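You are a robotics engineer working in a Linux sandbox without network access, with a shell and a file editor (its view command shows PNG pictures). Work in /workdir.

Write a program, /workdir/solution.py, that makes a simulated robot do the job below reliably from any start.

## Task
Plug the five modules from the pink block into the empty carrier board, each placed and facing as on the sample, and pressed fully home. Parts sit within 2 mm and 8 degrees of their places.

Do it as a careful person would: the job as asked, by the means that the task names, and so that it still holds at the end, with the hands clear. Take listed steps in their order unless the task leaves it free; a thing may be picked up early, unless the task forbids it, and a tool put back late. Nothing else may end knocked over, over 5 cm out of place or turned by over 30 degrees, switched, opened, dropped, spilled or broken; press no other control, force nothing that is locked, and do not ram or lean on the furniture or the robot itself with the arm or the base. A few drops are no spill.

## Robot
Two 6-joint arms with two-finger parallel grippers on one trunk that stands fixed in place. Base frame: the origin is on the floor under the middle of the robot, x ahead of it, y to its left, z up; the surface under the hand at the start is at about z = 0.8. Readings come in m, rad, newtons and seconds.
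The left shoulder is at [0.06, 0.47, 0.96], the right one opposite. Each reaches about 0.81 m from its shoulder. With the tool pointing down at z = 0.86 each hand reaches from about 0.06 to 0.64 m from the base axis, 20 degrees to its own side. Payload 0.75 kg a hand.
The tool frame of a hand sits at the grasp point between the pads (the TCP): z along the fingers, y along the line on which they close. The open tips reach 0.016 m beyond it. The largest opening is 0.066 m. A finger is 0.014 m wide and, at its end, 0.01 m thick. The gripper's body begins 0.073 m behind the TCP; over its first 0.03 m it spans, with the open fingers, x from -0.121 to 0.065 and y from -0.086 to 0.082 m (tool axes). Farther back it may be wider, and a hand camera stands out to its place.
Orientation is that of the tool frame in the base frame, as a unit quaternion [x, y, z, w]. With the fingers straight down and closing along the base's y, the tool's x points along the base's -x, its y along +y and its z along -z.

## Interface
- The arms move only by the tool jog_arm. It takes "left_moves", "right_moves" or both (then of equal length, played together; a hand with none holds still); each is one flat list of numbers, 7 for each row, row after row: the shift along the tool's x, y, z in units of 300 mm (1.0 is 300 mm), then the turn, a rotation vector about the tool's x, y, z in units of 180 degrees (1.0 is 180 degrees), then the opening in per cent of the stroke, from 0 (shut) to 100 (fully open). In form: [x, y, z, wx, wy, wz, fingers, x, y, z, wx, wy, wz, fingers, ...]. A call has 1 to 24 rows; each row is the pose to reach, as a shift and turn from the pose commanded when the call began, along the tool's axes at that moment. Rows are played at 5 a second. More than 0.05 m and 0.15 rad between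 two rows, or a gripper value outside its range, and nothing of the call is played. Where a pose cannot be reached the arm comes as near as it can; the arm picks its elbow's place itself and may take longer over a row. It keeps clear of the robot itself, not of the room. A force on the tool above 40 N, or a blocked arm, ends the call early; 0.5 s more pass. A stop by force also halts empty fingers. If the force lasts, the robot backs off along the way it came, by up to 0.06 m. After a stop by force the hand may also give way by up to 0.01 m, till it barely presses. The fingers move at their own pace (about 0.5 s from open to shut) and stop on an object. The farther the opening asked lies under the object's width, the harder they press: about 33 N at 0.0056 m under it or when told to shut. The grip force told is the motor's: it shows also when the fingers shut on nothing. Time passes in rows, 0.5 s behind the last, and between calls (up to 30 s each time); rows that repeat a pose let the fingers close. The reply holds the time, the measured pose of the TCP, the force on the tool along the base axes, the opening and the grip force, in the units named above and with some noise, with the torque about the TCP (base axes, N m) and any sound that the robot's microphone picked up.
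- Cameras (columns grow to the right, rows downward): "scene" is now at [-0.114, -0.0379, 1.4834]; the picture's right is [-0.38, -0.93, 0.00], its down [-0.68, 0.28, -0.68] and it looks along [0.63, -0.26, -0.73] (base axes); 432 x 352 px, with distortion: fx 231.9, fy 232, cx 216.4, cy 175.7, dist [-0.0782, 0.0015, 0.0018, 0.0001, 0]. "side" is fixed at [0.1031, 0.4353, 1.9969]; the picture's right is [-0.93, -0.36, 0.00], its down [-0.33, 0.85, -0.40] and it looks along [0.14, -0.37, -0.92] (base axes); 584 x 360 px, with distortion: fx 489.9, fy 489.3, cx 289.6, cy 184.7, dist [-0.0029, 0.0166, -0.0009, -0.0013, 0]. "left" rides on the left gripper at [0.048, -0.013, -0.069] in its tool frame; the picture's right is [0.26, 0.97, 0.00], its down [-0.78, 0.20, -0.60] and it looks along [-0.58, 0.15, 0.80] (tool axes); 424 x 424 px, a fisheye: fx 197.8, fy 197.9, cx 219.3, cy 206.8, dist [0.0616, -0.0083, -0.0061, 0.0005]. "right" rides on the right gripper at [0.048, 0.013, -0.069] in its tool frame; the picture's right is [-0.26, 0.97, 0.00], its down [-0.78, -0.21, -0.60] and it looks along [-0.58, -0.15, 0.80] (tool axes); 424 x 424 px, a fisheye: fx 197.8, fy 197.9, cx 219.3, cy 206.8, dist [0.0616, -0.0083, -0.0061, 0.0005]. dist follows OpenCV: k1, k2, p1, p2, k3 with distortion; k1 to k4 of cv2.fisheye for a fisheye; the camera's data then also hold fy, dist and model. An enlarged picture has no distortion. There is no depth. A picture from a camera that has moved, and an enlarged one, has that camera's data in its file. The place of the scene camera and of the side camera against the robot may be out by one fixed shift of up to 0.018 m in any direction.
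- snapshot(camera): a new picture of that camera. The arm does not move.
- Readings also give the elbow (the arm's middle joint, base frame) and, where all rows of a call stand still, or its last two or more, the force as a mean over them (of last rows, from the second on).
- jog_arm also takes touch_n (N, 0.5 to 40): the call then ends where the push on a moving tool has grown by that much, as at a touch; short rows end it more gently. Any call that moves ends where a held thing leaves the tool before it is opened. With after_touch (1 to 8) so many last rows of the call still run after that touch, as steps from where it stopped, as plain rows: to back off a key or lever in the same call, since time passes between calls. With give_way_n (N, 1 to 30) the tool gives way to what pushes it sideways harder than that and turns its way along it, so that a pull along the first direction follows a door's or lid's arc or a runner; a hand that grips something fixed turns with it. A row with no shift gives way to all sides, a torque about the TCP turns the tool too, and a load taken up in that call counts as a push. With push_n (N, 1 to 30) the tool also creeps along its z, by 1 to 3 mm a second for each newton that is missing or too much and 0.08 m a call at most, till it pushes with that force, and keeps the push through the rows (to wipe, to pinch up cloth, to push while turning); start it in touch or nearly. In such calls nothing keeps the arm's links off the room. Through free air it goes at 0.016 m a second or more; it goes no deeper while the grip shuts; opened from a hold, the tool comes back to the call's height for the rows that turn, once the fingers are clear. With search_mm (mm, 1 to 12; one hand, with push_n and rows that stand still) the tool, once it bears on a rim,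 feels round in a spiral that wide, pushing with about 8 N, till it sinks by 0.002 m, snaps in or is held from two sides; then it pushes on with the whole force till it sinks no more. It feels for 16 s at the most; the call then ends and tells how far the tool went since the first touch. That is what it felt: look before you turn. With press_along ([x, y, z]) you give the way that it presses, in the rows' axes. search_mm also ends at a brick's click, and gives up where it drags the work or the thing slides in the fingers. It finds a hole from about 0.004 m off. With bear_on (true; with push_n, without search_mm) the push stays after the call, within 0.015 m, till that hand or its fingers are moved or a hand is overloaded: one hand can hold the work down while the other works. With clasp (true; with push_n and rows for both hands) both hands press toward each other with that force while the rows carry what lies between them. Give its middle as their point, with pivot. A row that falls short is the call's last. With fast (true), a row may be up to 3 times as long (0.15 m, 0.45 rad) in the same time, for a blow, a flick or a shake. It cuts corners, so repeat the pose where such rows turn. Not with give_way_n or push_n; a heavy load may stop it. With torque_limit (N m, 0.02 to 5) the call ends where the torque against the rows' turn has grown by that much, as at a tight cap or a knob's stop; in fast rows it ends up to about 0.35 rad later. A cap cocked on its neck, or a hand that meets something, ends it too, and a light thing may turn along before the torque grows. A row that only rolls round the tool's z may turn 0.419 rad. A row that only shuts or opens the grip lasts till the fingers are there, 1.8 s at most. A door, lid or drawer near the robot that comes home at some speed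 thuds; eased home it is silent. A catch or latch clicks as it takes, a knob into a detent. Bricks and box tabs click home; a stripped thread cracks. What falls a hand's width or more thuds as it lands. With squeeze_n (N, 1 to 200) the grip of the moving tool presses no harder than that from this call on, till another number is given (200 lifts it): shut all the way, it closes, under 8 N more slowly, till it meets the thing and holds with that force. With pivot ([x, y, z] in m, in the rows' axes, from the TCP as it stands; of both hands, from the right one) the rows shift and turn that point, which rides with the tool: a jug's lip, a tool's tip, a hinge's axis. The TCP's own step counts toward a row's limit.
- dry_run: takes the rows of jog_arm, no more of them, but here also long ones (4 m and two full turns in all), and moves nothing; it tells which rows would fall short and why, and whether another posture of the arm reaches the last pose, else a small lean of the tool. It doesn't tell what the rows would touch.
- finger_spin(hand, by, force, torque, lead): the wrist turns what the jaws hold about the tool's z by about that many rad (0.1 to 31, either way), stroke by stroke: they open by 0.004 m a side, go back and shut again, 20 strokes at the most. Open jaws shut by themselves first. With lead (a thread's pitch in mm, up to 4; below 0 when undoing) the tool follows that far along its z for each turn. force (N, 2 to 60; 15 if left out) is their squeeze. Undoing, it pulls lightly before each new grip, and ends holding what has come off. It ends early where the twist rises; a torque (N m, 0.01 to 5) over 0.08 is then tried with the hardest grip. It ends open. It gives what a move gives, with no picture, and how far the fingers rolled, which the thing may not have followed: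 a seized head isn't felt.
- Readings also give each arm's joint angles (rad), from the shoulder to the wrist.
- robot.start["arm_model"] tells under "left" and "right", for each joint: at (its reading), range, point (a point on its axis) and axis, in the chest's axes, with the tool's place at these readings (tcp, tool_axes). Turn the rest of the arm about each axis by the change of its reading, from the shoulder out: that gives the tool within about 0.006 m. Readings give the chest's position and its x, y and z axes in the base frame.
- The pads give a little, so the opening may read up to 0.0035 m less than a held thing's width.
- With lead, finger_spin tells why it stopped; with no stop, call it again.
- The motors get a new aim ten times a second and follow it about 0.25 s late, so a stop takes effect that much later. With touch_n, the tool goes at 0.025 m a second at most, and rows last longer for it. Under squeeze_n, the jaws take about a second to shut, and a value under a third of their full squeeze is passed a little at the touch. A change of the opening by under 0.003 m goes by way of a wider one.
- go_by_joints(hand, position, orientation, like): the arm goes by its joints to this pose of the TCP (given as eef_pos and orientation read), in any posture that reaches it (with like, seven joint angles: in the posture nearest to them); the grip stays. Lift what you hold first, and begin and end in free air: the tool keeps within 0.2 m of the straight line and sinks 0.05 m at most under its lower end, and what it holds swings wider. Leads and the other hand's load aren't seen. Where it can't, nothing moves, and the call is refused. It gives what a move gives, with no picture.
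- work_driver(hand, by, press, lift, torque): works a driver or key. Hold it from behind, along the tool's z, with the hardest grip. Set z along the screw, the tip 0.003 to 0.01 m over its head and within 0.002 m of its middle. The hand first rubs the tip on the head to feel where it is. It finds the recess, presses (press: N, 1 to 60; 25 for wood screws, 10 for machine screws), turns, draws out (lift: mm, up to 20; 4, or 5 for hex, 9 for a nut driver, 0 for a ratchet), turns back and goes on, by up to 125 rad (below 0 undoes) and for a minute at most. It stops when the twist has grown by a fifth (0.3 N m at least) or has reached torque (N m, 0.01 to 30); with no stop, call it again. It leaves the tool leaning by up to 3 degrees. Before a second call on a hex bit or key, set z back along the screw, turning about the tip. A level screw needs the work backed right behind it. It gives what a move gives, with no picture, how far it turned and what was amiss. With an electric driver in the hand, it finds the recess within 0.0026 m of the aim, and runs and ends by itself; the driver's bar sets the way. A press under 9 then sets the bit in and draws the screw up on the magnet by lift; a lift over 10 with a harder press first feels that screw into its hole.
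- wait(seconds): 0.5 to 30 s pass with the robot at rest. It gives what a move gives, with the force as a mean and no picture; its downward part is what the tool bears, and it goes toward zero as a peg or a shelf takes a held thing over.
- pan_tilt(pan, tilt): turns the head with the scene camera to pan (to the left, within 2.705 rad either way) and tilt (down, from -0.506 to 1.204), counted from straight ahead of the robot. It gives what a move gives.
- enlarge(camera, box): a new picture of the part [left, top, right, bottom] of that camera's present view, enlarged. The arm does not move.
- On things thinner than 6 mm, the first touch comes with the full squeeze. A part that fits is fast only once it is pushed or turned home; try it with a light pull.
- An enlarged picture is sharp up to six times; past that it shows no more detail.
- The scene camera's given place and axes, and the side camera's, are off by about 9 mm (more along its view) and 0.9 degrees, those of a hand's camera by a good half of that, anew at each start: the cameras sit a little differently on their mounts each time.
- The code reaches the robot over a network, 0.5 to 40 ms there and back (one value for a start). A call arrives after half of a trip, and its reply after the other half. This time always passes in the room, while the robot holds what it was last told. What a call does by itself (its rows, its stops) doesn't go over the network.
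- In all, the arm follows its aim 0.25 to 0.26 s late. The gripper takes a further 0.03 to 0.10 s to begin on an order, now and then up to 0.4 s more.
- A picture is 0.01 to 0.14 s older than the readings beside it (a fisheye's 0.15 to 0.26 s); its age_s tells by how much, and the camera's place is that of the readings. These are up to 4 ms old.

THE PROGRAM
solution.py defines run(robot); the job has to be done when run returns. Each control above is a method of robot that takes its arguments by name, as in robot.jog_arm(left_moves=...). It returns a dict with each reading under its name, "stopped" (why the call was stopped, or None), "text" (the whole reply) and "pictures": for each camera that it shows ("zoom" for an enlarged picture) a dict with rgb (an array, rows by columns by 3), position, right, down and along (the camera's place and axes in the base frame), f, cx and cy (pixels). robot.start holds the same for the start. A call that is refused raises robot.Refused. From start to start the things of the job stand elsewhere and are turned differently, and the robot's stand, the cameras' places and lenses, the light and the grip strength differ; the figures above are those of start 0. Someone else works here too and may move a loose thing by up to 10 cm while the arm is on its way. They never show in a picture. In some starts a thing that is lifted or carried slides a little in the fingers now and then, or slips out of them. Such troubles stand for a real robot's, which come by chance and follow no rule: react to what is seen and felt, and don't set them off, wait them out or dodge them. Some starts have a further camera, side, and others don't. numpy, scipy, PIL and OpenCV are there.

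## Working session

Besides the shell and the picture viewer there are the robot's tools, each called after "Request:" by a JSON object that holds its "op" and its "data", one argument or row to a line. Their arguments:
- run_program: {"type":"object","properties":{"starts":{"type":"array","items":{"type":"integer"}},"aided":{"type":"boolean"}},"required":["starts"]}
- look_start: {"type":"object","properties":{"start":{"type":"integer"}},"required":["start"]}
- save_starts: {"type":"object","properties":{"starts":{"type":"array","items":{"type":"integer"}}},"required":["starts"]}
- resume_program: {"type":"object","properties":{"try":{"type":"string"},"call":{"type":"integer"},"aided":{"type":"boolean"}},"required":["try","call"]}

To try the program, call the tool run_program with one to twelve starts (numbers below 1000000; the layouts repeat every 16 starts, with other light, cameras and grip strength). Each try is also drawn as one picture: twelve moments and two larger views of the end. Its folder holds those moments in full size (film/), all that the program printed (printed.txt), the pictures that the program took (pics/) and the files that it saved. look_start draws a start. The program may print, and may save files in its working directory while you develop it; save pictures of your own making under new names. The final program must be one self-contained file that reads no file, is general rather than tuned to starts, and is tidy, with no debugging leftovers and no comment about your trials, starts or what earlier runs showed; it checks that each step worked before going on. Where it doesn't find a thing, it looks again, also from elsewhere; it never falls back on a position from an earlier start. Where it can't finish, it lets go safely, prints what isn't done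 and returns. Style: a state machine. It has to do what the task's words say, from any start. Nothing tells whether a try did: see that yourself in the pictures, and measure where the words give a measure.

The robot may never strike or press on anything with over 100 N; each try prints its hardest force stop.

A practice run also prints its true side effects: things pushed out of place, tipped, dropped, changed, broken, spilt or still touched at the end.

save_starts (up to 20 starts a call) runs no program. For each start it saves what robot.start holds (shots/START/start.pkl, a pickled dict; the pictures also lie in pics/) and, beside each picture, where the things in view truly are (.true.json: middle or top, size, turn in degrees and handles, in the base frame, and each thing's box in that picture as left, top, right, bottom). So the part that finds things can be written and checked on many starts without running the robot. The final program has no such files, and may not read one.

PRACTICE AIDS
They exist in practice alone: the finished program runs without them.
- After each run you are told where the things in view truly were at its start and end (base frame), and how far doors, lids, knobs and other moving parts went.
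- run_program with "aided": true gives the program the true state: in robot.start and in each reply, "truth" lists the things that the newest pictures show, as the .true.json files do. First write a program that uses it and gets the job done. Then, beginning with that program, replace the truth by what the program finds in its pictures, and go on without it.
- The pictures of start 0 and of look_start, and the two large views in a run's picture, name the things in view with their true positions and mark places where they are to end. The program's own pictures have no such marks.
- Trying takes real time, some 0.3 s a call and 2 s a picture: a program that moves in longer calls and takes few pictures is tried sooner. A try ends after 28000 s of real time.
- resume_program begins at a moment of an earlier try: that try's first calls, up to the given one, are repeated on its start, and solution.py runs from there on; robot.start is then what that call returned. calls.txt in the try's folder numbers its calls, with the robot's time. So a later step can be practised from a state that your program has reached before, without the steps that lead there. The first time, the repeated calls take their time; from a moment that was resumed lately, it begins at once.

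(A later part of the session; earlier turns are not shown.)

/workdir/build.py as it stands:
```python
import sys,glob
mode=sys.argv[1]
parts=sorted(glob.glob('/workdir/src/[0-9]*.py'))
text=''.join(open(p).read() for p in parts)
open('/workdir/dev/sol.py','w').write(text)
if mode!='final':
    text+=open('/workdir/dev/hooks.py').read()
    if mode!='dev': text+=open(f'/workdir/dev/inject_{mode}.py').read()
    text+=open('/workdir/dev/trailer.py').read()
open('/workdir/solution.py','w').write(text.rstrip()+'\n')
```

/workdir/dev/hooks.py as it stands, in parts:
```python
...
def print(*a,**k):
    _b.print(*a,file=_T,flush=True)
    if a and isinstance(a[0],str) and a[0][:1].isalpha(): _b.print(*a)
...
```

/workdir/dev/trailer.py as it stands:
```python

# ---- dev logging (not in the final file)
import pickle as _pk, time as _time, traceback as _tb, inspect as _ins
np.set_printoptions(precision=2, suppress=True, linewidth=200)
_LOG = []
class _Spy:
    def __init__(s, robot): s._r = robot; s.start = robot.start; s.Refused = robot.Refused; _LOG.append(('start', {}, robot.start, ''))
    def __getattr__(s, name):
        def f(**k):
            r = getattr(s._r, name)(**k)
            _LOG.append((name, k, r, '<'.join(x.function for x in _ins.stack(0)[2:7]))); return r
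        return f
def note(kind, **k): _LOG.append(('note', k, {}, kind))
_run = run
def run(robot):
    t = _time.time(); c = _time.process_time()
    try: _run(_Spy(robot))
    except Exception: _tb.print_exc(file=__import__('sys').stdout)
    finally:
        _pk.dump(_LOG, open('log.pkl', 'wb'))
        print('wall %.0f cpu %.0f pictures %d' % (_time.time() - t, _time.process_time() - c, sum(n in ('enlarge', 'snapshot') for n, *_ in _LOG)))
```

```bash
cd /workdir && cat dev/seg.py | head -20; python3 dev/seg.py 034_start67 58 78 | cut -c1-170; python3 - <<'E'
import pickle,numpy as np
L=pickle.load(open('/workdir/runs/034_start67/log.pkl','rb'))
i=-1;last={}
for n,k,r,w in L:
    if n=='note': continue
    i+=1
    for t in r.get('truth',[]) or []:
        if 'module' in t['name'] or 'pink' in t['name']:
            c=np.round(np.array(t.get('centre',t.get('middle')))*1000)
            if t['name'] not in last or np.abs(c-last[t['name']]).max()>2.5:
                print(i,t['name'],c,t.get('yaw'),t.get('tilt'));last[t['name']]=c
    if i>130:break
E
```

```text
import re,sys
def seg(run,a,b):
    on=False
    for l in open(f'/workdir/runs/{run}/trace.txt'):
        m=re.match(r'\[(\d+) ',l)
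        if m: on=a<=int(m[1])<=b
        if on and not l.startswith('     no '): print(l.rstrip()[:150])
    print()
seg(sys.argv[1],int(sys.argv[2]),int(sys.argv[3]))
[58 t113] PLAN
   move blue RY c1.8 g0.0 d5.5 -6/0.80>-6/1.02
[58 t113] APPROACH blue
     arrive 2.7 0.5 ['travel', 'approach']
     fit identify blue e0.99 c0.67 d0.21 [448.1 -36.8 813. ] yaw -92.7 tilt 0.0
     fit follow_block block e0.00 c0.00 d99.00 [ 374.8 -158.1  809. ] yaw -90.2 tilt 0.0
   move blue RY c1.8 g0.0 d5.5 -5/0.79>-6/1.02
[60 t130] GRASP blue
        [-0.4  0.9 19.1] 4.1
        [-0.2  0.9 11.4] 5.6
        [0.2 1.3 7.2] 9.6
        [0.6 1.3 6.9] 16.6
        [0.4 1.1 6.9] 10.9
        [0.4 1.1 6.9] 15.2
grasp (screen): the fingers were held up 6.9 mm above the grasp
[66 t136] RECOVER blue
     arrive 11.4 0.8 ['back_off', 'recover']
[68 t139] SEARCH
     arrive 4.8 0.8 ['travel', 'park']
     fit follow_block block e1.00 c0.00 d0.78 [ 374.8 -158.1  809.4] yaw -90.2 tilt 0.1
     fit identify blue e0.93 c0.73 d5.23 [449.1 -38.1 811.5] yaw -92.4 tilt 0.0
[71 t144] PLAN
   move blue RY c1.8 g0.0 d5.5 6/0.80>6/1.02
[71 t144] APPROACH blue
     arrive 2.4 0.6 ['travel', 'approach']
     fit identify blue e0.92 c0.83 d0.21 [447.6 -37.  812.7] yaw -92.6 tilt 0.0
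     fit follow_block block e0.00 c0.00 d99.00 [ 374.8 -158.1  809. ] yaw -90.2 tilt 0.0
   move blue RY c2.8 g1.0 d5.5 6/0.80>6/1.02
[73 t151] GRASP blue
        [ 0.9 -0.6 20.1] 5.6
        [ 0.2 -1.2 12.3] 4.6
        [-1.  -1.3  8.8] 4.0
        [-1.  -1.3  7.3] 5.7
        [-0.8 -1.2  7.2] 5.9
        [-0.2 -0.5  7.2] 6.8
        [1.7 2.8 1.4] 4.3
        [0.9 3.4 0.3] 5.5
   grip -1.2 mm 33.1 N
   gap -1.1999999999999993 held [-5.6  0.   1.5  0.1 -0.7 -0.4]

0 purple controller module [ 495. -103.  808.] 170.0 0
0 green radio module [ 501. -178.  808.] -15.0 0
0 red thumbstick module [ 321. -274.  819.] -164.0 0
0 blue screen module [450. -46. 807.] -92.0 0
0 yellow keypad module [ 377. -342.  810.] -99.0 0
0 pink antistatic block [ 378. -166.  804.] -90.0 0
84 blue screen module [451. -44. 811.] -93.0 0
86 blue screen module [352.  -9. 835.] -90.0 4
91 blue screen module [352. -10. 829.] -90.0 1
95 blue screen module [355. -10. 828.] -90.0 1
101 blue screen module [355. -10. 825.] -90.0 1
104 blue screen module [355. -10. 821.] -90.0 1
116 green radio module [ 512. -251.  806.] -6.0 56
118 green radio module [ 515. -270.  806.] -5.0 56
```

```bash
cd /workdir && python3 build.py final && cp solution.py dev/solution_035.py && rm -rf dev/src_035 && cp -r src dev/src_035 && awk 'length>120' solution.py | wc -l; grep -n -i -E "truth|open\(|pickle|inject|trial|debug|start [0-9]" solution.py; python3 -m pyflakes solution.py 2>&1 | head; wc -l solution.py; python3 -c "
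print([(s,s%16) for s in [400000+1001*i for i in range(16)]])"
```

```text
0
python3.13: No module named pyflakes
1678 solution.py
[(400000, 0), (401001, 9), (402002, 2), (403003, 11), (404004, 4), (405005, 13), (406006, 6), (407007, 15), (408008, 8), (409009, 1), (410010, 10), (411011, 3), (412012, 12), (413013, 5), (414014, 14), (415015, 7)]
```

Request:
{"op": "run_program", "data": {
  "starts": [400000,401001,402002,403003,404004,405005,406006,407007]
}}

```text
start 400000: the program ran to its end; ended at 425 s after 305 calls; force stops 0; side effects: none; picture: runs/035_start400000/film.png
truly, at the start (base frame, m): purple controller module middle [0.34, -0.213, 0.808], turned -92.0 degrees; green radio module middle [0.286, -0.076, 0.808], turned 161.0 degrees; red thumbstick module middle [0.41, -0.169, 0.819], turned 124.0 degrees; blue screen module middle [0.292, -0.011, 0.807], turned -132.0 degrees; yellow keypad module middle [0.487, -0.026, 0.81], turned -149.0 degrees; pink antistatic block middle [0.378, -0.066, 0.804], turned -90.0 degrees; white trackball middle [0.413, -0.242, 0.818], turned -110.0 degrees; black parts tray middle [0.413, -0.242, 0.808], turned -110.0 degrees; flux brush middle [0.55, 0.0, 0.808], turned -90.0 degrees; sponge middle [0.65, 0.02, 0.816]; bench cloth middle [0.623, 0.238, 0.801]; small green lead board middle [0.63, -0.15, 0.804], turned -90.0 degrees
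truly, at the end (base frame, m): purple controller module middle [0.403, 0.112, 0.82], turned -90.0 degrees; green radio module middle [0.403, 0.05, 0.82], turned -91.0 degrees; red thumbstick module middle [0.355, 0.135, 0.832], turned -90.0 degrees; blue screen module middle [0.355, 0.09, 0.82], turned -90.0 degrees; yellow keypad module middle [0.355, 0.045, 0.823], turned -90.0 degrees; white trackball middle [0.413, -0.242, 0.818], turned -110.0 degrees; black parts tray middle [0.413, -0.242, 0.808], turned -110.0 degrees; direction pad middle [0.586, -0.537, 0.827], turned to 0.0 degrees (shut 0.0, open 5.0); gamepad front shell middle [0.586, -0.556, 0.814], turned -90.0 degrees; thumbstick cap middle [0.664, -0.52, 0.811], turned -90.0 degrees; gamepad back shell middle [0.575, -0.713, 0.821], turned -90.0 degrees; bench cloth middle [0.623, 0.238, 0.801]; green circuit board middle [0.672, -0.61, 0.803], turned -90.0 degrees
truly, parts that move: direction pad turns from 0 (shut) to 5 (open) degrees: 0 at the start, 0 to 0 on the way, 0 at the end
All five modules are plugged in as on the sample.

start 401001: the program ran to its end; ended at 810 s after 531 calls; force stops 0; side effects: none; picture: runs/035_start401001/film.png
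truly, at the start (base frame, m): purple controller module middle [0.542, -0.017, 0.808], turned -6.0 degrees; green radio module middle [0.521, -0.139, 0.808], turned 162.0 degrees; red thumbstick module middle [0.317, 0.018, 0.812], turned 19.0 degrees; blue screen module middle [0.336, -0.075, 0.807], turned 110.0 degrees; yellow keypad module middle [0.554, 0.071, 0.81], turned 61.0 degrees; pink antistatic block middle [0.428, -0.066, 0.804], turned -90.0 degrees; white trackball middle [0.525, -0.214, 0.818], turned -62.0 degrees; black parts tray middle [0.525, -0.214, 0.808], turned -62.0 degrees; flux brush middle [0.6, 0.0, 0.808], turned -90.0 degrees; small green lead board middle [0.68, -0.15, 0.804], turned -90.0 degrees
truly, at the end (base frame, m): purple controller module middle [0.453, 0.112, 0.82], turned -90.0 degrees; green radio module middle [0.453, 0.05, 0.82], turned -90.0 degrees; red thumbstick module middle [0.405, 0.135, 0.832], turned -90.0 degrees; blue screen module middle [0.405, 0.09, 0.82], turned -90.0 degrees; yellow keypad module middle [0.405, 0.045, 0.823], turned -90.0 degrees; white trackball middle [0.525, -0.214, 0.818], turned -62.0 degrees; black parts tray middle [0.525, -0.214, 0.808], turned -62.0 degrees; direction pad middle [0.637, -0.537, 0.827], turned to 0.0 degrees (shut 0.0, open 5.0); gamepad front shell middle [0.636, -0.556, 0.814], turned -90.0 degrees; thumbstick cap middle [0.714, -0.52, 0.811], turned -90.0 degrees; pink antistatic block middle [0.427, -0.07, 0.804], turned -89.0 degrees
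truly, parts that move: direction pad turns from 0 (shut) to 5 (open) degrees: 0 at the start, 0 to 0 on the way, 0 at the end
align (screen): the pink block does not show under the module
align (screen): the pink block does not show under the module
approach (radio): the module is not where it was
grasp (screen): the fingers were held up 1.8 mm above the grasp
grasp (radio): the fingers closed to 14.0 mm
All five modules are plugged in as on the sample.

start 402002: the program ran to its end; ended at 404 s after 293 calls; force stops 0; side effects: none; picture: runs/035_start402002/film.png
truly, at the start (base frame, m): purple controller module middle [0.502, -0.06, 0.808], turned 23.0 degrees; green radio module middle [0.284, 0.072, 0.808], turned -50.0 degrees; red thumbstick module middle [0.37, -0.151, 0.819], turned -140.0 degrees; blue screen module middle [0.431, 0.093, 0.811], turned -154.0 degrees; yellow keypad module middle [0.307, -0.144, 0.81], turned -42.0 degrees; pink antistatic block middle [0.378, -0.016, 0.804], turned -90.0 degrees; white trackball middle [0.505, -0.125, 0.818], turned -89.0 degrees; black parts tray middle [0.505, -0.125, 0.808], turned -89.0 degrees; flux brush middle [0.55, 0.05, 0.808], turned -90.0 degrees; small green lead board middle [0.63, -0.1, 0.804], turned -90.0 degrees; solder reel middle [0.697, -0.23, 0.813], turned -90.0 degrees; sponge middle [0.65, 0.07, 0.816]
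truly, at the end (base frame, m): purple controller module middle [0.403, 0.162, 0.82], turned -90.0 degrees; green radio module middle [0.403, 0.1, 0.82], turned -90.0 degrees; red thumbstick module middle [0.355, 0.185, 0.832], turned -90.0 degrees; blue screen module middle [0.355, 0.14, 0.82], turned -90.0 degrees; yellow keypad module middle [0.355, 0.095, 0.823], turned -90.0 degrees; direction pad middle [0.586, -0.487, 0.827], turned to 0.0 degrees (shut 0.0, open 5.0); gamepad front shell middle [0.586, -0.506, 0.814], turned -90.0 degrees; gamepad back shell middle [0.575, -0.663, 0.821], turned -90.0 degrees; thumbstick cap middle [0.664, -0.47, 0.811], turned -90.0 degrees; right rear paddle middle [0.575, -0.704, 0.83], slid to -0.0 (shut 0.0, open 0.001); white trackball middle [0.505, -0.125, 0.818], turned -89.0 degrees; bench cloth middle [0.623, 0.288, 0.801]; black parts tray middle [0.505, -0.125, 0.808], turned -89.0 degrees
truly, parts that move: direction pad turns from 0 (shut) to 5 (open) degrees: 0 at the start, 0 to 0 on the way, 0 at the end; right rear paddle slides from 0 (shut) to 1 (open) mm: -0 at the start, -0 to -0 on the way, -0 at the end
approach (thumbstick): the module is not where it was
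All five modules are plugged in as on the sample.

start 403003: the program ran to its end; ended at 1058 s after 546 calls; force stops 0; side effects: none; picture: runs/035_start403003/film.png
truly, at the start (base frame, m): purple controller module middle [0.444, -0.04, 0.808], turned 104.0 degrees; green radio module middle [0.384, 0.138, 0.808], turned 88.0 degrees; red thumbstick module middle [0.592, 0.031, 0.819], turned -163.0 degrees; blue screen module middle [0.372, -0.015, 0.807], turned 10.0 degrees; yellow keypad module middle [0.401, -0.108, 0.81], turned -46.0 degrees; pink antistatic block middle [0.478, 0.034, 0.804], turned -90.0 degrees; flux brush middle [0.65, 0.1, 0.808], turned -90.0 degrees; white trackball middle [0.603, -0.102, 0.818], turned -72.0 degrees; black parts tray middle [0.603, -0.102, 0.808], turned -72.0 degrees
truly, at the end (base frame, m): purple controller module middle [0.503, 0.212, 0.82], turned -90.0 degrees; green radio module middle [0.503, 0.15, 0.82], turned -90.0 degrees; red thumbstick module middle [0.455, 0.235, 0.832], turned -90.0 degrees; blue screen module middle [0.455, 0.19, 0.82], turned -90.0 degrees; yellow keypad module middle [0.455, 0.145, 0.823], turned -90.0 degrees; direction pad middle [0.686, -0.437, 0.827], turned to 0.0 degrees (shut 0.0, open 5.0); gamepad front shell middle [0.686, -0.456, 0.814], turned -90.0 degrees
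truly, parts that move: direction pad turns from 0 (shut) to 5 (open) degrees: 0 at the start, 0 to 0 on the way, 0 at the end
plug_in (screen): the plug bears on the rim of the socket
approach (controller): the module is not where it was
approach (controller): the module is not where it was
approach (controller): the module is not where it was
approach (controller): the module is not where it was
approach (controller): the module is not where it was
approach (controller): the module is not where it was
approach (controller): the module is not where it was
approach (controller): the module is not where it was
All five modules are plugged in as on the sample.

start 404004: the program ran to its end; ended at 577 s after 418 calls; force stops 0; side effects: none; picture: runs/035_start404004/film.png
truly, at the start (base frame, m): purple controller module middle [0.408, -0.205, 0.808], turned -64.0 degrees; green radio module middle [0.555, -0.16, 0.808], turned -1.0 degrees; red thumbstick module middle [0.589, 0.053, 0.819], turned -80.0 degrees; blue screen module middle [0.378, -0.027, 0.807], turned -146.0 degrees; yellow keypad module middle [0.597, -0.043, 0.81], turned 32.0 degrees; white trackball middle [0.492, -0.22, 0.818], turned -108.0 degrees; black parts tray middle [0.492, -0.22, 0.808], turned -108.0 degrees; pink antistatic block middle [0.478, -0.066, 0.804], turned -90.0 degrees; flux brush middle [0.65, 0.0, 0.808], turned -90.0 degrees; small green lead board middle [0.73, -0.15, 0.804], turned -90.0 degrees
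truly, at the end (base frame, m): purple controller module middle [0.503, 0.112, 0.82], turned -90.0 degrees; green radio module middle [0.503, 0.05, 0.82], turned -89.0 degrees; red thumbstick module middle [0.455, 0.135, 0.832], turned -90.0 degrees; blue screen module middle [0.455, 0.09, 0.82], turned -90.0 degrees; yellow keypad module middle [0.455, 0.045, 0.823], turned -90.0 degrees; white trackball middle [0.492, -0.22, 0.818], turned -108.0 degrees; black parts tray middle [0.492, -0.22, 0.808], turned -108.0 degrees; direction pad middle [0.687, -0.537, 0.827], turned to 0.0 degrees (shut 0.0, open 5.0)
truly, parts that move: direction pad turns from 0 (shut) to 5 (open) degrees: 0 at the start, 0 to 0 on the way, 0 at the end
All five modules are plugged in as on the sample.

start 405005: the program ran to its end; ended at 484 s after 367 calls; force stops 0; side effects: none; picture: runs/035_start405005/film.png
truly, at the start (base frame, m): purple controller module middle [0.543, 0.229, 0.808], turned 68.0 degrees; green radio module middle [0.327, 0.03, 0.808], turned 109.0 degrees; red thumbstick module middle [0.559, -0.019, 0.819], turned -178.0 degrees; blue screen module middle [0.446, 0.048, 0.807], turned -159.0 degrees; yellow keypad module middle [0.481, -0.118, 0.81], turned -163.0 degrees; pink antistatic block middle [0.444, -0.016, 0.804], turned -91.0 degrees; white trackball middle [0.554, -0.123, 0.818], turned -105.0 degrees; black parts tray middle [0.554, -0.123, 0.808], turned -105.0 degrees; flux brush middle [0.6, 0.05, 0.808], turned -90.0 degrees; small green lead board middle [0.68, -0.1, 0.804], turned -90.0 degrees
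truly, at the end (base frame, m): purple controller module middle [0.453, 0.162, 0.82], turned -90.0 degrees; green radio module middle [0.453, 0.1, 0.82], turned -90.0 degrees; red thumbstick module middle [0.405, 0.185, 0.832], turned -90.0 degrees; blue screen module middle [0.405, 0.14, 0.82], turned -90.0 degrees; yellow keypad module middle [0.405, 0.095, 0.823], turned -90.0 degrees; direction pad middle [0.637, -0.487, 0.827], turned to 0.0 degrees (shut 0.0, open 5.0); gamepad front shell middle [0.636, -0.506, 0.814], turned -90.0 degrees; gamepad back shell middle [0.625, -0.663, 0.821], turned -90.0 degrees; thumbstick cap middle [0.714, -0.47, 0.811], turned -90.0 degrees; bench cloth middle [0.673, 0.288, 0.801]
truly, parts that move: direction pad turns from 0 (shut) to 5 (open) degrees: 0 at the start, 0 to 0 on the way, 0 at the end; right rear paddle slides from 0 (shut) to 1 (open) mm: -0 at the start, -0 to -0 on the way, -0 at the end
approach (thumbstick): the module is not where it was
All five modules are plugged in as on the sample.

start 406006: the program ran to its end; ended at 417 s after 319 calls; force stops 0; side effects: none; picture: runs/035_start406006/film.png
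truly, at the start (base frame, m): purple controller module middle [0.448, -0.308, 0.808], turned 129.0 degrees; green radio module middle [0.422, -0.228, 0.808], turned -34.0 degrees; red thumbstick module middle [0.545, -0.13, 0.819], turned 31.0 degrees; blue screen module middle [0.321, -0.154, 0.807], turned 96.0 degrees; yellow keypad module middle [0.509, 0.07, 0.81], turned 155.0 degrees; white trackball middle [0.531, -0.289, 0.818], turned -77.0 degrees; black parts tray middle [0.531, -0.289, 0.808], turned -77.0 degrees; pink antistatic block middle [0.428, -0.166, 0.804], turned -90.0 degrees; small green lead board middle [0.68, -0.25, 0.804], turned -90.0 degrees; flux brush middle [0.6, -0.1, 0.808], turned -90.0 degrees; solder reel middle [0.747, -0.38, 0.813], turned -90.0 degrees; gamepad front shell middle [0.636, -0.656, 0.814], turned -90.0 degrees
truly, at the end (base frame, m): purple controller module middle [0.453, 0.011, 0.82], turned -90.0 degrees; green radio module middle [0.453, -0.05, 0.82], turned -90.0 degrees; red thumbstick module middle [0.405, 0.035, 0.832], turned -90.0 degrees; blue screen module middle [0.405, -0.01, 0.82], turned -90.0 degrees; yellow keypad module middle [0.405, -0.055, 0.823], turned -90.0 degrees; white trackball middle [0.531, -0.289, 0.818], turned -77.0 degrees; black parts tray middle [0.531, -0.289, 0.808], turned -77.0 degrees; pink antistatic block middle [0.427, -0.17, 0.804], turned -90.0 degrees; direction pad middle [0.636, -0.637, 0.827], turned to 0.0 degrees (shut 0.0, open 5.0); gamepad front shell middle [0.636, -0.656, 0.814], turned -90.0 degrees
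truly, parts that move: direction pad turns from 0 (shut) to 5 (open) degrees: 0 at the start, 0 to 0 on the way, 0 at the end
All five modules are plugged in as on the sample.

start 407007: the program ran to its end; ended at 367 s after 289 calls; force stops 0; side effects: none; picture: runs/035_start407007/film.png
truly, at the start (base frame, m): purple controller module middle [0.293, -0.149, 0.808], turned 56.0 degrees; green radio module middle [0.302, 0.086, 0.808], turned -94.0 degrees; red thumbstick module middle [0.272, -0.062, 0.819], turned -69.0 degrees; blue screen module middle [0.353, -0.085, 0.807], turned -21.0 degrees; yellow keypad module middle [0.378, 0.054, 0.809], turned 169.0 degrees; white trackball middle [0.402, -0.153, 0.818], turned -103.0 degrees; pink antistatic block middle [0.381, -0.011, 0.804], turned -88.0 degrees; black parts tray middle [0.402, -0.153, 0.808], turned -103.0 degrees; flux brush middle [0.55, 0.05, 0.808], turned -90.0 degrees; sponge middle [0.65, 0.07, 0.816]; bench cloth middle [0.623, 0.288, 0.801]; small green lead board middle [0.63, -0.1, 0.804], turned -90.0 degrees
truly, at the end (base frame, m): purple controller module middle [0.403, 0.162, 0.82], turned -90.0 degrees; green radio module middle [0.403, 0.1, 0.82], turned -90.0 degrees; red thumbstick module middle [0.355, 0.185, 0.832], turned -90.0 degrees; blue screen module middle [0.355, 0.14, 0.82], turned -90.0 degrees; yellow keypad module middle [0.355, 0.095, 0.823], turned -90.0 degrees; direction pad middle [0.587, -0.487, 0.827], turned to 0.0 degrees (shut 0.0, open 5.0); gamepad front shell middle [0.586, -0.506, 0.814], turned -90.0 degrees; white trackball middle [0.402, -0.153, 0.818], turned -103.0 degrees; black parts tray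 middle [0.402, -0.153, 0.808], turned -103.0 degrees; gamepad back shell middle [0.575, -0.663, 0.821], turned -90.0 degrees; thumbstick cap middle [0.664, -0.47, 0.811], turned -90.0 degrees; bench cloth middle [0.623, 0.288, 0.801]; green circuit board middle [0.673, -0.56, 0.803], turned -90.0 degrees; grid mat middle [0.677, -0.55, 0.801], turned -90.0 degrees
truly, parts that move: direction pad turns from 0 (shut) to 5 (open) degrees: 0 at the start, 0 to 0 on the way, 0 at the end; right rear paddle slides from 0 (shut) to 1 (open) mm: -0 at the start, -0 to -0 on the way, -0 at the end
All five modules are plugged in as on the sample.
```

```bash
cd /workdir; ls runs/035_start403003/pics | wc -l; grep -n -E "enlarge" runs/035_start403003/calls.txt | cut -c1-110 | sed -n 25,125p; cat dev/mos.py
```

```text
304
103:103 149.8 s enlarge
107:107 162.7 s enlarge
120:120 179.8 s enlarge
142:142 197.4 s enlarge
144:144 203.3 s enlarge
149:149 213.3 s enlarge
150:150 213.4 s enlarge
151:151 216.8 s enlarge
154:154 230.1 s enlarge
166:166 243.6 s enlarge
188:188 260.8 s enlarge
191:191 273.3 s enlarge
205:205 289.3 s enlarge
221:221 302.3 s enlarge
225:225 314.7 s enlarge
230:230 323.8 s enlarge
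231:231 323.9 s enlarge
232:232 326.4 s enlarge
233:233 330.0 s enlarge
234:234 333.0 s enlarge
235:235 336.8 s enlarge
237:237 346.3 s enlarge
242:242 356.1 s enlarge
243:243 356.2 s enlarge
244:244 359.2 s enlarge
245:245 362.4 s enlarge
246:246 365.8 s enlarge
247:247 370.2 s enlarge
248:248 373.8 s enlarge
249:249 377.7 s enlarge
251:251 385.0 s enlarge
253:253 390.9 s enlarge
255:255 398.5 s enlarge
260:260 408.1 s enlarge
261:261 408.1 s enlarge
262:262 411.6 s enlarge
263:263 415.8 s enlarge
264:264 418.3 s enlarge
265:265 422.3 s enlarge
266:266 425.9 s enlarge
267:267 430.1 s enlarge
269:269 438.2 s enlarge
271:271 442.9 s enlarge
274:274 454.4 s enlarge
277:277 466.6 s enlarge
280:280 478.8 s enlarge
284:284 497.5 s enlarge
298:298 514.8 s enlarge
309:309 523.5 s enlarge
311:311 532.0 s enlarge
323:323 548.2 s enlarge
343:343 564.0 s enlarge
345:345 570.3 s enlarge
348:348 576.3 s enlarge
349:349 576.4 s enlarge
350:350 579.7 s enlarge
351:351 583.8 s enlarge
352:352 587.0 s enlarge
353:353 590.5 s enlarge
354:354 593.9 s enlarge
355:355 598.1 s enlarge
357:357 605.0 s enlarge
359:359 610.4 s enlarge
362:362 620.7 s enlarge
365:365 632.2 s enlarge
368:368 644.2 s enlarge
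370:370 652.0 s enlarge
381:381 665.0 s enlarge
393:393 675.4 s enlarge
397:397 687.4 s enlarge
402:402 697.1 s enlarge
403:403 697.2 s enlarge
404:404 700.5 s enlarge
405:405 704.4 s enlarge
406:406 707.1 s enlarge
407:407 710.0 s enlarge
408:408 714.3 s enlarge
409:409 717.8 s enlarge
411:411 725.3 s enlarge
413:413 731.2 s enlarge
416:416 742.1 s enlarge
419:419 753.6 s enlarge
422:422 765.3 s enlarge
425:425 774.3 s enlarge
428:428 782.5 s enlarge
431:431 794.0 s enlarge
434:434 800.5 s enlarge
435:435 800.5 s enlarge
436:436 802.8 s enlarge
437:437 805.9 s enlarge
438:438 808.6 s enlarge
439:439 812.6 s enlarge
440:440 816.8 s enlarge
441:441 820.1 s enlarge
443:443 828.0 s enlarge
445:445 832.9 s enlarge
448:448 844.2 s enlarge
451:451 856.0 s enlarge
454:454 867.0 s enlarge
457:457 876.0 s enlarge
460:460 884.5 s enlarge
import sys,cv2,numpy as np
run=sys.argv[1];ims=[]
for n in sys.argv[2:]:
    im=cv2.imread(f'/workdir/runs/{run}/pics/{int(n):03d}_zoom.png');im=cv2.resize(im,(424,424))
    cv2.putText(im,n,(5,20),0,0.7,(0,255,255),2);ims.append(im)
while len(ims)%3:ims.append(np.zeros_like(ims[0]))
cv2.imwrite('/workdir/v/t.png',np.vstack([np.hstack(ims[i:i+3]) for i in range(0,len(ims),3)]))
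```

View /workdir/runs/035_start403003/film.png

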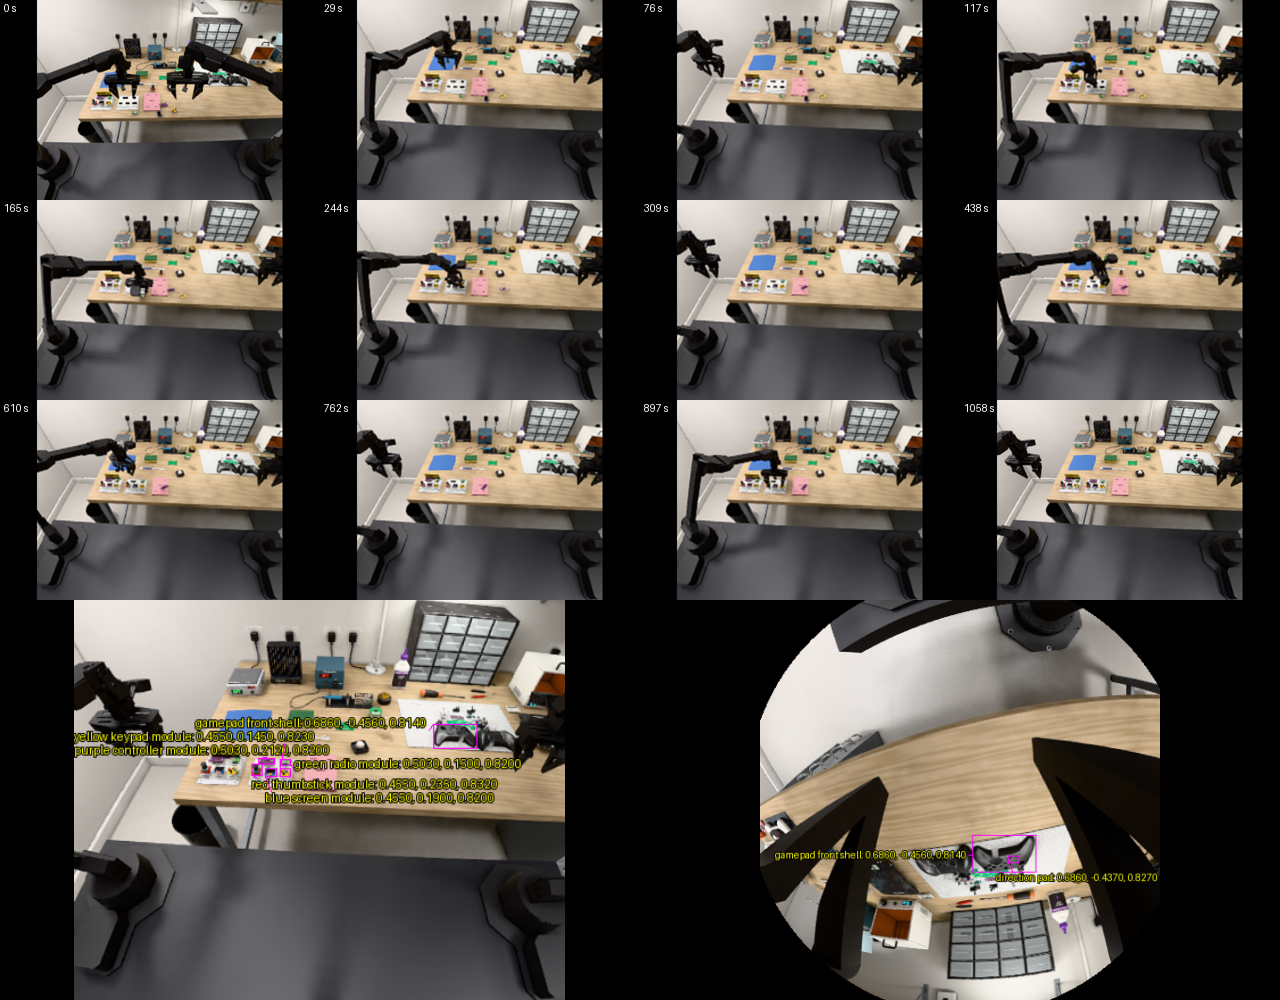

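```bash
cd /workdir && python3 dev/mos.py 035_start403003 149 151 221 225 230 231 237 255 280
```

```text
[ WARN:0@0.011] global loadsave.cpp:275 findDecoder imread_('/workdir/runs/035_start403003/pics/149_zoom.png'): can't open/read file: check file path/integrity
Traceback (most recent call last):
  File "/workdir/dev/mos.py", line 4, in <module>
    im=cv2.imread(f'/workdir/runs/{run}/pics/{int(n):03d}_zoom.png');im=cv2.resize(im,(424,424))
                                                                        ~~~~~~~~~~^^^^^^^^^^^^^^
cv2.error: OpenCV(4.12.0) /io/opencv/modules/imgproc/src/resize.cpp:4208: error: (-215:Assertion failed) !ssize.empty() in function 'resize'
```

View /workdir/v/t.png

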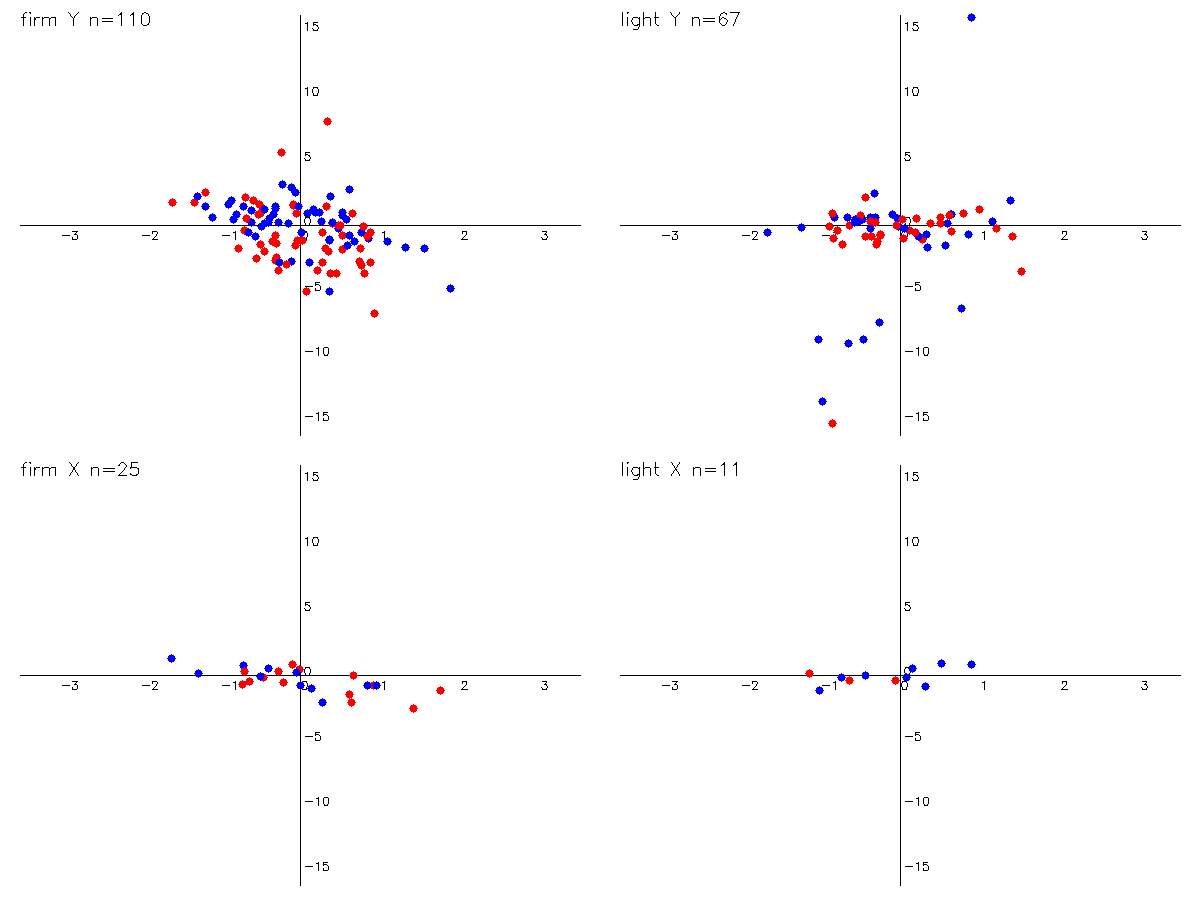

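```bash
cd /workdir && cat src/20_vision.py
```

```text
# ---------------------------------------------------------------- pictures

class View:
    """A picture with its lens, the camera's pose, and what stands in the way: (shape, pose) pairs."""

    def __init__(self, picture):
        self.rgb = np.asarray(picture['rgb'], np.float32)
        self.size = np.array(self.rgb.shape[1::-1])
        self.focus = np.array([picture['f'], picture.get('fy', picture['f'])])
        self.centre = np.array([picture['cx'], picture['cy']])
        self.model, self.dist = picture.get('model'), picture.get('dist')
        u, _, vt = np.linalg.svd(np.array([picture['right'], picture['down'], picture['along']], float).T)
        self.pose = frame(u @ vt, 1000 * np.asarray(picture['position']))
        self.screens = []

    @property
    def eye(self):
        return self.pose[:3, 3]

    def project(self, points):
        local = (points - self.eye) @ self.pose[:3, :3]
        xy, z, k = local[..., :2], local[..., 2:], self.dist
        if self.model == 'fisheye':
            a = np.arctan2(norm(xy)[..., None], z)
            xy = unit(xy) * a * (1 + k[0] * a**2 + k[1] * a**4 + k[2] * a**6 + k[3] * a**8)
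        else:
            xy = xy / np.maximum(z, 1.0)
            if k is not None:
                r2 = np.minimum((xy**2).sum(-1, keepdims=True), 2.5)
                xy = xy * (1 + k[0] * r2 + k[1] * r2**2)
        return xy * self.focus + self.centre

    def shows(self, points, screens=()):
        """Which of these points lie in the picture with nothing known in front of them."""
        flat = points.reshape(-1, 3)
        pixels = self.project(flat)
        shown = np.all((pixels >= 3) & (pixels <= self.size - 4), axis=-1)
        for shape, pose in [*self.screens, *screens]:
            local = inv(pose)
            shown &= shape.cast(apply(local, self.eye), apply(local, flat))[0] < 0
        return shown.reshape(points.shape[:-1])

    def colours(self, points):
        """The picture laid onto a grid of points."""
        pixels = self.project(points)
        pitch = np.median(norm(np.diff(pixels, axis=1)))
        return sample(cv2.GaussianBlur(self.rgb, (0, 0), min(0.35 * pitch, 8) + 0.01), pixels)


def sample(image, pixels):
    pixels = pixels.astype(np.float32)
    return cv2.remap(image, pixels[..., 0], pixels[..., 1], cv2.INTER_LINEAR, borderMode=cv2.BORDER_REPLICATE)


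def tone(rgb):
    """Brightness and two colour contrasts, with most of the shading taken out."""
    r, g, b = np.moveaxis(np.asarray(rgb, np.float32), -1, 0)
    level = (r + g + b) / 3 + 30
    return np.stack([0.6 * np.log(level), (r - g) / 1.414 / level, (r + g - 2 * b) / 2.449 / level], -1)


def grain(tones):
    """The direction of the edges, whichever side is the brighter; glare leaves it much as it is."""
    dx, dy = cv2.Scharr(tones, -1, 1, 0) / 32, cv2.Scharr(tones, -1, 0, 1) / 32
    xx, yy, xy = (dx * dx).sum(-1), (dy * dy).sum(-1), (dx * dy).sum(-1)
    return np.stack([xx - yy, 2 * xy], -1) / (xx + yy + 0.05**2)[..., None]


# ---------------------------------------------------------------- finding a shape by its colours

def sketch(shape, T, size, scale, ground):
    """The shape at pose T in a camera's frame, drawn on a ground: (tones, the weight of each pixel)."""
    canvas = np.empty((2 * size, 2 * size, 4), np.uint8)
    canvas[:] = (*PAINT[ground], 0)
    eye = inv(T)[:3, 3]
    ends = np.cumsum([len(part[0]) for part in shape.parts])[:-1]
    corners = apply(T, shape.corners)
    pixels = np.split(((corners[:, :2] / corners[:, 2:] * 2 * scale + size - 0.5) * 16).astype(np.int32), ends)
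    order = [(np.sign(eye[2]) * part[0][0, 2], -norm(part[0].mean(0) - eye), k) for k, part in enumerate(shape.parts)]
    for *_, k in sorted(order):
        cv2.fillConvexPoly(canvas, cv2.convexHull(pixels[k]), (*shape.paint[k], 255), cv2.LINE_8, 4)
    canvas = cv2.resize(canvas, (size, size), interpolation=cv2.INTER_AREA)
    rim = np.ones((2 * (size // 14) + 1,) * 2, np.uint8)
    return tone(canvas[..., :3]), cv2.dilate(canvas[..., 3], rim).astype(np.float32) / 255


def correlate(image, sketches, weights):
    """The weighted correlation of every window of the image with every sketch."""
    count, size, _, channels = np.shape(sketches)
    windows = np.lib.stride_tricks.sliding_window_view(image - image.mean((0, 1)), (size, size), (0, 1))
    windows = windows.reshape(-1, channels, size * size)
    sketches = np.reshape(sketches, (count, -1, channels)).transpose(0, 2, 1)
    weights = np.reshape(weights, (count, -1))
    weights = weights / weights.sum(1, keepdims=True)
    sketches = sketches - (sketches * weights[:, None]).sum(2, keepdims=True)
    weighted = sketches * weights[:, None]
    spread = (windows**2).sum(1) @ weights.T - sum((windows[:, c] @ weights.T)**2 for c in range(channels))
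    own = (weighted * sketches).sum((1, 2))
    products = windows.reshape(len(windows), -1) @ weighted.reshape(count, -1).T
    return products / np.sqrt(np.maximum(spread, 0.15 * own) * own)


def match(view, shape, place, turns, span, size=28):
    """Slide sketches of the shape, its middle within span of the place, over the picture.

    Gives the best correlation and the pose for each of the turns, the best first."""
    distance = norm(place - view.eye)
    along = (place - view.eye) / distance
    right = unit(np.cross(along, Z + 1e-3 * X))
    camera = frame(np.c_[right, np.cross(along, right), along], view.eye)
    pitch = 2.2 * shape.radius / size
    slack = round(span / pitch)
    steps = (np.arange(size + 2 * slack) - (size - 1) / 2 - slack) * pitch
    points = apply(camera, grid(steps, steps, distance))
    tones, shown = tone(view.colours(points)), view.shows(points)
    tones[~shown] = np.median(tones[shown], axis=0) if shown.any() else 0
    border = np.median(np.vstack([tones[0], tones[-1], tones[:, 0], tones[:, -1]]), axis=0)
    grounds = ('wood', 'pink', 'white') if shape.radius < 50 else ('wood',)
    ground = min(grounds, key=lambda paint: norm((tone(PAINT[paint]) - border)[1:]))
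    poses = [frame(R, place - R @ shape.middle) for R in turns]
    sketches, weights = zip(*(sketch(shape, inv(camera) @ T, size, distance / pitch, ground) for T in poses))
    by_grain = correlate(grain(tones) * shown[..., None], [grain(drawn) for drawn in sketches], weights)
    scores = np.maximum((correlate(tones, sketches, weights) + by_grain) / 2, 0.8 * by_grain)
    found = []
    for T, column in zip(poses, scores.T):
        down, across = np.array(divmod(column.argmax(), 2 * slack + 1)) - slack
        found.append((float(column.max()), shift(camera[:3, :2] @ (across, down) * pitch) @ T))
    return sorted(found, key=lambda pair: -pair[0])


def likeness(view, shape, T):
    """How well the picture's colours agree with the shape at this very pose, from -1 to 1."""
    return match(view, shape, apply(T, shape.middle), [T[:3, :3]], 0, size=56)[0][0]


def right_way_round(view, shape, T):
    """By how much the picture is more like the shape at this pose than like it turned end for end."""
    return likeness(view, shape, T) - likeness(view, shape, T @ frame(turn(Z * math.pi)))


def at_height(view, point, z):
    """The point moved along its line of sight to the height z."""
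    return view.eye + (point - view.eye) * (z - view.eye[2]) / (point[2] - view.eye[2])


def painted(view, module, T):
    """The share of the module's bare board that shows the module's colour; the white of glare counts half."""
    points = grid(*np.outer(module.size, np.linspace(-0.45, 0.45, 14)), -PCB / 2).reshape(-1, 3)
    bare = (module.shape.cast(apply(inv(T), view.eye), points)[1] == 1) & view.shows(apply(T, points))
    light, *hue = tone(sample(view.rgb, view.project(apply(T, points))[None])[0]).T
    wanted = unit(tone(PAINT[module.colour])[1:])
    along, across = wanted @ hue, np.abs((-wanted[1], wanted[0]) @ np.array(hue))
    glare = (np.hypot(*hue) < 0.17) & (light > tone((80, 80, 80))[0])
    return np.maximum(along > 0.08 + 0.8 * across, 0.5 * glare)[bare].mean() if bare.any() else 0


def spots(view, centre, span, count):
    """Places near the table where something of a module's size stands out from what is around it."""
    steps = np.arange(-span, span + 1, 3.0)
    points = grid(centre[0] + steps, centre[1] + steps, TABLE + PLUG_END)
    shown = view.shows(points)
    colours = view.colours(points)
    ground = cv2.medianBlur(colours.astype(np.uint8), 25)
    strength = np.clip(norm(tone(colours) - tone(ground)) - 0.06, 0, 0.15).astype(np.float32) * shown
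    strength = cv2.GaussianBlur(strength, (0, 0), 3) - cv2.GaussianBlur(strength, (0, 0), 11)
    peaks = (strength == cv2.dilate(strength, np.ones((9, 9), np.uint8))) & (strength > 0.015)
    return points[peaks][np.argsort(-strength[peaks])[:count]]


# ---------------------------------------------------------------- fitting a shape to its edges

def outline(view, shape, T, screens):
    """The shape's edge points that should show: index, pixel, outward normal, paint inside and outside."""
    eye = apply(inv(T), view.eye)
    rays = shape.points - eye
    index = np.flatnonzero((shape.face1 * rays).sum(1) * (shape.face2 * rays).sum(1) < 0)
    points, printed = shape.points[index], shape.owner[index] < 0
    out = unit(np.cross(shape.along[index], points - eye))
    out[(out * (shape.face1 + shape.face2)[index]).sum(1) < 0] *= -1
    pixel = out * norm(points - eye)[:, None] / view.focus[0]
    beyond = shape.cast(eye, points + 2 * pixel)[1]
    inside = shape.paint[shape.owner[index]]
    outside = np.where(beyond[:, None] >= 0, shape.paint[beyond], np.nan)
    shown = shape.cast(eye, points + 0.05 * out)[0] < 0.3
    shown[~printed] &= ~(np.abs(inside - outside).sum(1) < 60)[~printed]
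    shown[printed] &= (outside.sum(1) > 400)[printed]
    shown[printed] &= shape.cast(eye, (points - 3 * pixel)[printed])[1] == beyond[printed]
    for side in (-1, 1):
        shown[shown] = view.shows(apply(T, (points + side * (0.6 * out + 2 * pixel))[shown]), screens)
    pixels = view.project(apply(T, points))
    tangent = unit(view.project(apply(T, points + 0.1 * shape.along[index])) - pixels)
    normal = np.c_[tangent[:, 1], -tangent[:, 0]]
    normal[((view.project(apply(T, points + pixel)) - pixels) * normal).sum(1) < 0] *= -1
    return [a[shown] for a in (index, pixels, normal, inside, outside)]


def find_edges(view, pixels, normal, inside, outside, printed, reach):
    """The three likeliest edges across each outline point: their offsets in pixels and their strengths."""
    steps = np.arange(-reach - 3, reach + 3.01, 0.5)
    across = pixels[:, None] + steps[:, None] * normal[:, None]
    tangent = np.c_[-normal[:, 1], normal[:, 0]][:, None]
    profile = sum(sample(view.rgb, across + d * tangent) for d in (-1.5, -0.5, 0.5, 1.5)) / 4
    colour = {d: profile[:, 6 + d:len(steps) - 6 + d] for d in range(-5, 6)}
    inner, outer = (colour[-3] + colour[-4]) / 2, (colour[3] + colour[4]) / 2
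    expected = tone(inside)[:, None] - np.where(np.isnan(outside[:, None]), tone(outer), tone(outside)[:, None])
    change = tone(inner) - tone(outer)
    contrast = np.maximum((change * unit(expected)).sum(-1), 0.6 * np.minimum(norm(change), 0.25))
    slope = ((colour[-1] - colour[1]) * unit(inner - outer)).sum(-1)
    strength = np.clip(contrast / 0.25, 0, 1) * np.clip(slope / 14, 0, 1)
    grey = {d: c[printed].mean(-1) for d, c in colour.items()}
    flank = np.minimum(grey[-5], grey[5])
    slope[printed] = (grey[-3] + grey[3]) / 2 - (grey[-1] + 2 * grey[0] + grey[1]) / 4
    strength[printed] = np.clip((flank - grey[0]) / (0.12 * flank + 4), 0, 1)
    before, at, after = slope[:, :-2], slope[:, 1:-1], slope[:, 2:]
    strength = np.where((at >= before) & (at > after) & (strength[:, 1:-1] > 0.15), strength[:, 1:-1], 0)
    places = steps[7:-7] + 0.25 * np.clip((before - after) / np.minimum(before - 2 * at + after, -1e-6), -1, 1)
    best = np.argsort(-strength * (1 + 1e-4 * at), axis=1)[:, :3]
    return np.take_along_axis(places, best, 1), np.take_along_axis(strength, best, 1)


@dataclass
class Fit:
    pose: np.ndarray
    edges: float = 0.0      # the share of the outline that lies on edges in the picture
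    doubt: float = 99.0     # mm, for one pixel of error in the edges
    colours: float = 0.0

    @property
    def score(self):
        return (self.edges + self.colours) / 2


CLOSING = (16, 10, 6, 3, 2)                     # how many pixels afar edges are sought, round after round
FREE = (20, 20, 20, 0.3, 0.3, 0.3)              # how far a fit may shift and turn from its start
LEVEL = (20, 20, 20, 0.002, 0.002, 0.3)
SLIDING = (5, 5, 0.7, 0.005, 0.005, 0.02)
NEAR = (10, 10, 10, 0.02, 0.02, 0.02)
FIXED = (1.5, 1.5, 0.5, 0.003, 0.003, 0.01)


def fit_edges(view, shape, start, reaches=(12, 6, 3, 2), screens=(), leeway=FREE):
    """Move the shape from the start pose until its outline lies on the picture's edges."""
    T = start
    spring = np.diag(1 / np.square(leeway))
    for reach in reaches:
        index, pixels, normal, inside, outside = outline(view, shape, T, screens)
        if len(index) < 12:
            return Fit(T)
        places, strengths = find_edges(view, pixels, normal, inside, outside, shape.owner[index] < 0, reach)
        trust, rows = shape.trust[index], np.arange(len(index))
        for width in np.geomspace(reach, max(0.5, reach / 5), 5):
            points = apply(T, shape.points[index])
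            now = view.project(points)
            miss = places - ((now - pixels) * normal).sum(1)[:, None]
            weight = strengths / (1 + (miss / width)**2)**2
            chosen = weight.argmax(1)
            miss, weight = miss[rows, chosen], weight[rows, chosen] * trust / max(width, 1)**2
            gradient = np.stack([((view.project(points + 0.01 * e) - now) * normal).sum(1) * 100 for e in (X, Y, Z)], 1)
            J = np.c_[gradient, np.cross(points - T[:3, 3], gradient)]
            H = J.T @ (J * weight[:, None]) + spring
            T = moved(T, np.linalg.solve(H, J.T @ (weight * miss) - spring @ offset(start, T)))
    on_edge = (np.abs(miss) < 1.2) & (strengths[rows, chosen] > 0)
    variance = np.diag(np.linalg.inv(H)) @ np.repeat((1, 15**2), 3)
    return Fit(T, float(np.average(on_edge, weights=trust)), math.sqrt(variance))


def fit_whole(view, shape, start, reaches, leeway=FREE):
    """Fit the edges, then judge the colours too."""
    fit = fit_edges(view, shape, start, reaches, leeway=leeway)
    fit.colours = likeness(view, shape, fit.pose)
    return fit


def turns_of(tilts, step):
    """Rotations by each tilt (degrees) toward several sides, at headings a step (degrees) apart."""
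    return [turn(Z * yaw * DEG) @ turn(np.array([math.cos(side), math.sin(side), 0]) * tilt * DEG)
            for tilt, sides in tilts for side in np.arange(sides) * 2 * math.pi / sides
            for yaw in range(0, 360, step)]


UPRIGHT = turns_of([(0, 1)], 10)
ROUGH = turns_of([(0, 1)], 20) + turns_of([(50, 2), (100, 2), (180, 1)], 30)
TIPPED = turns_of([(20, 4), (40, 4), (65, 4), (100, 8), (135, 4), (180, 1)], 15)


def fit_resting(view, shape, place, turns, span, tries=2, floor=TABLE):
    """Fit a shape that rests near the place in one of the given turns."""
    guesses = []
    for _, T in match(view, shape, place, turns, span):
        if len(guesses) < tries and all(norm(offset(T, other)[3:]) > 28 * DEG for other in guesses):
            middle = apply(T, shape.middle)
            guesses.append(shift(at_height(view, middle, floor + shape.height(T)) - middle) @ T)
    reach = min(16, max(4, round(0.1 * shape.radius * view.focus[0] / norm(place - view.eye))))
    fits = [fit_whole(view, shape, T, (reach, reach, max(3, reach // 2), 3, 2)) for T in guesses]
    return max(fits, key=lambda fit: fit.score)


def levelled(T):
    return frame(turn(Z * heading(T)), T[:3, 3])


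def identify(view, module, place, span, floor, expected=None):
    """The module near the place, standing or tipped in any way; None if the picture does not show it."""
    shape = module.shape
    fit = fit_resting(view, shape, place, UPRIGHT, span, 3, floor)
    if expected is not None:
        shifted = fit_resting(view, shape, place, [expected[:3, :3]], span, 1, floor)
        known = max(fit_whole(view, shape, expected, CLOSING), shifted, key=lambda other: other.score)
        fit = known if known.score > fit.score - 0.03 else fit
    level = fit_whole(view, shape, levelled(fit.pose), (5, 3, 2), LEVEL)
    if level.score > fit.score - 0.03:
        fit = level
    if fit.score < 0.75 or fit is not level:
        tipped = fit_resting(view, shape, place, TIPPED, span, 5, floor)
        if tipped.score > fit.score + 0.04:
            fit = tipped
    plausible = fit.edges > 0.68 and fit.colours > 0.28 and fit.score > 0.57
    return fit if plausible and painted(view, module, fit.pose) > 0.3 else None


def fit_fingers(view, fingers, tool):
    """Fit the dark fingers, whose place before the camera is only roughly known."""
    index, _, normal, *_ = outline(view, fingers, tool, ())
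    points, normal = apply(tool, fingers.points[index[::3]]), normal[::3]
    light = np.log(cv2.GaussianBlur(view.rgb.max(-1), (0, 0), 3) + 30)
    shifts = np.array(list(itertools.product(np.arange(-15, 15.1, 1.5), repeat=3)))
    pixels = view.project(points + shifts[:, None])
    contrast = np.clip(sample(light, pixels + 5 * normal) - sample(light, pixels - 5 * normal), -1, 0.8)
    return fit_edges(view, fingers, shift(shifts[contrast.mean(1).argmax()]) @ tool, (12, 8, 4, 3, 2), leeway=NEAR)
```

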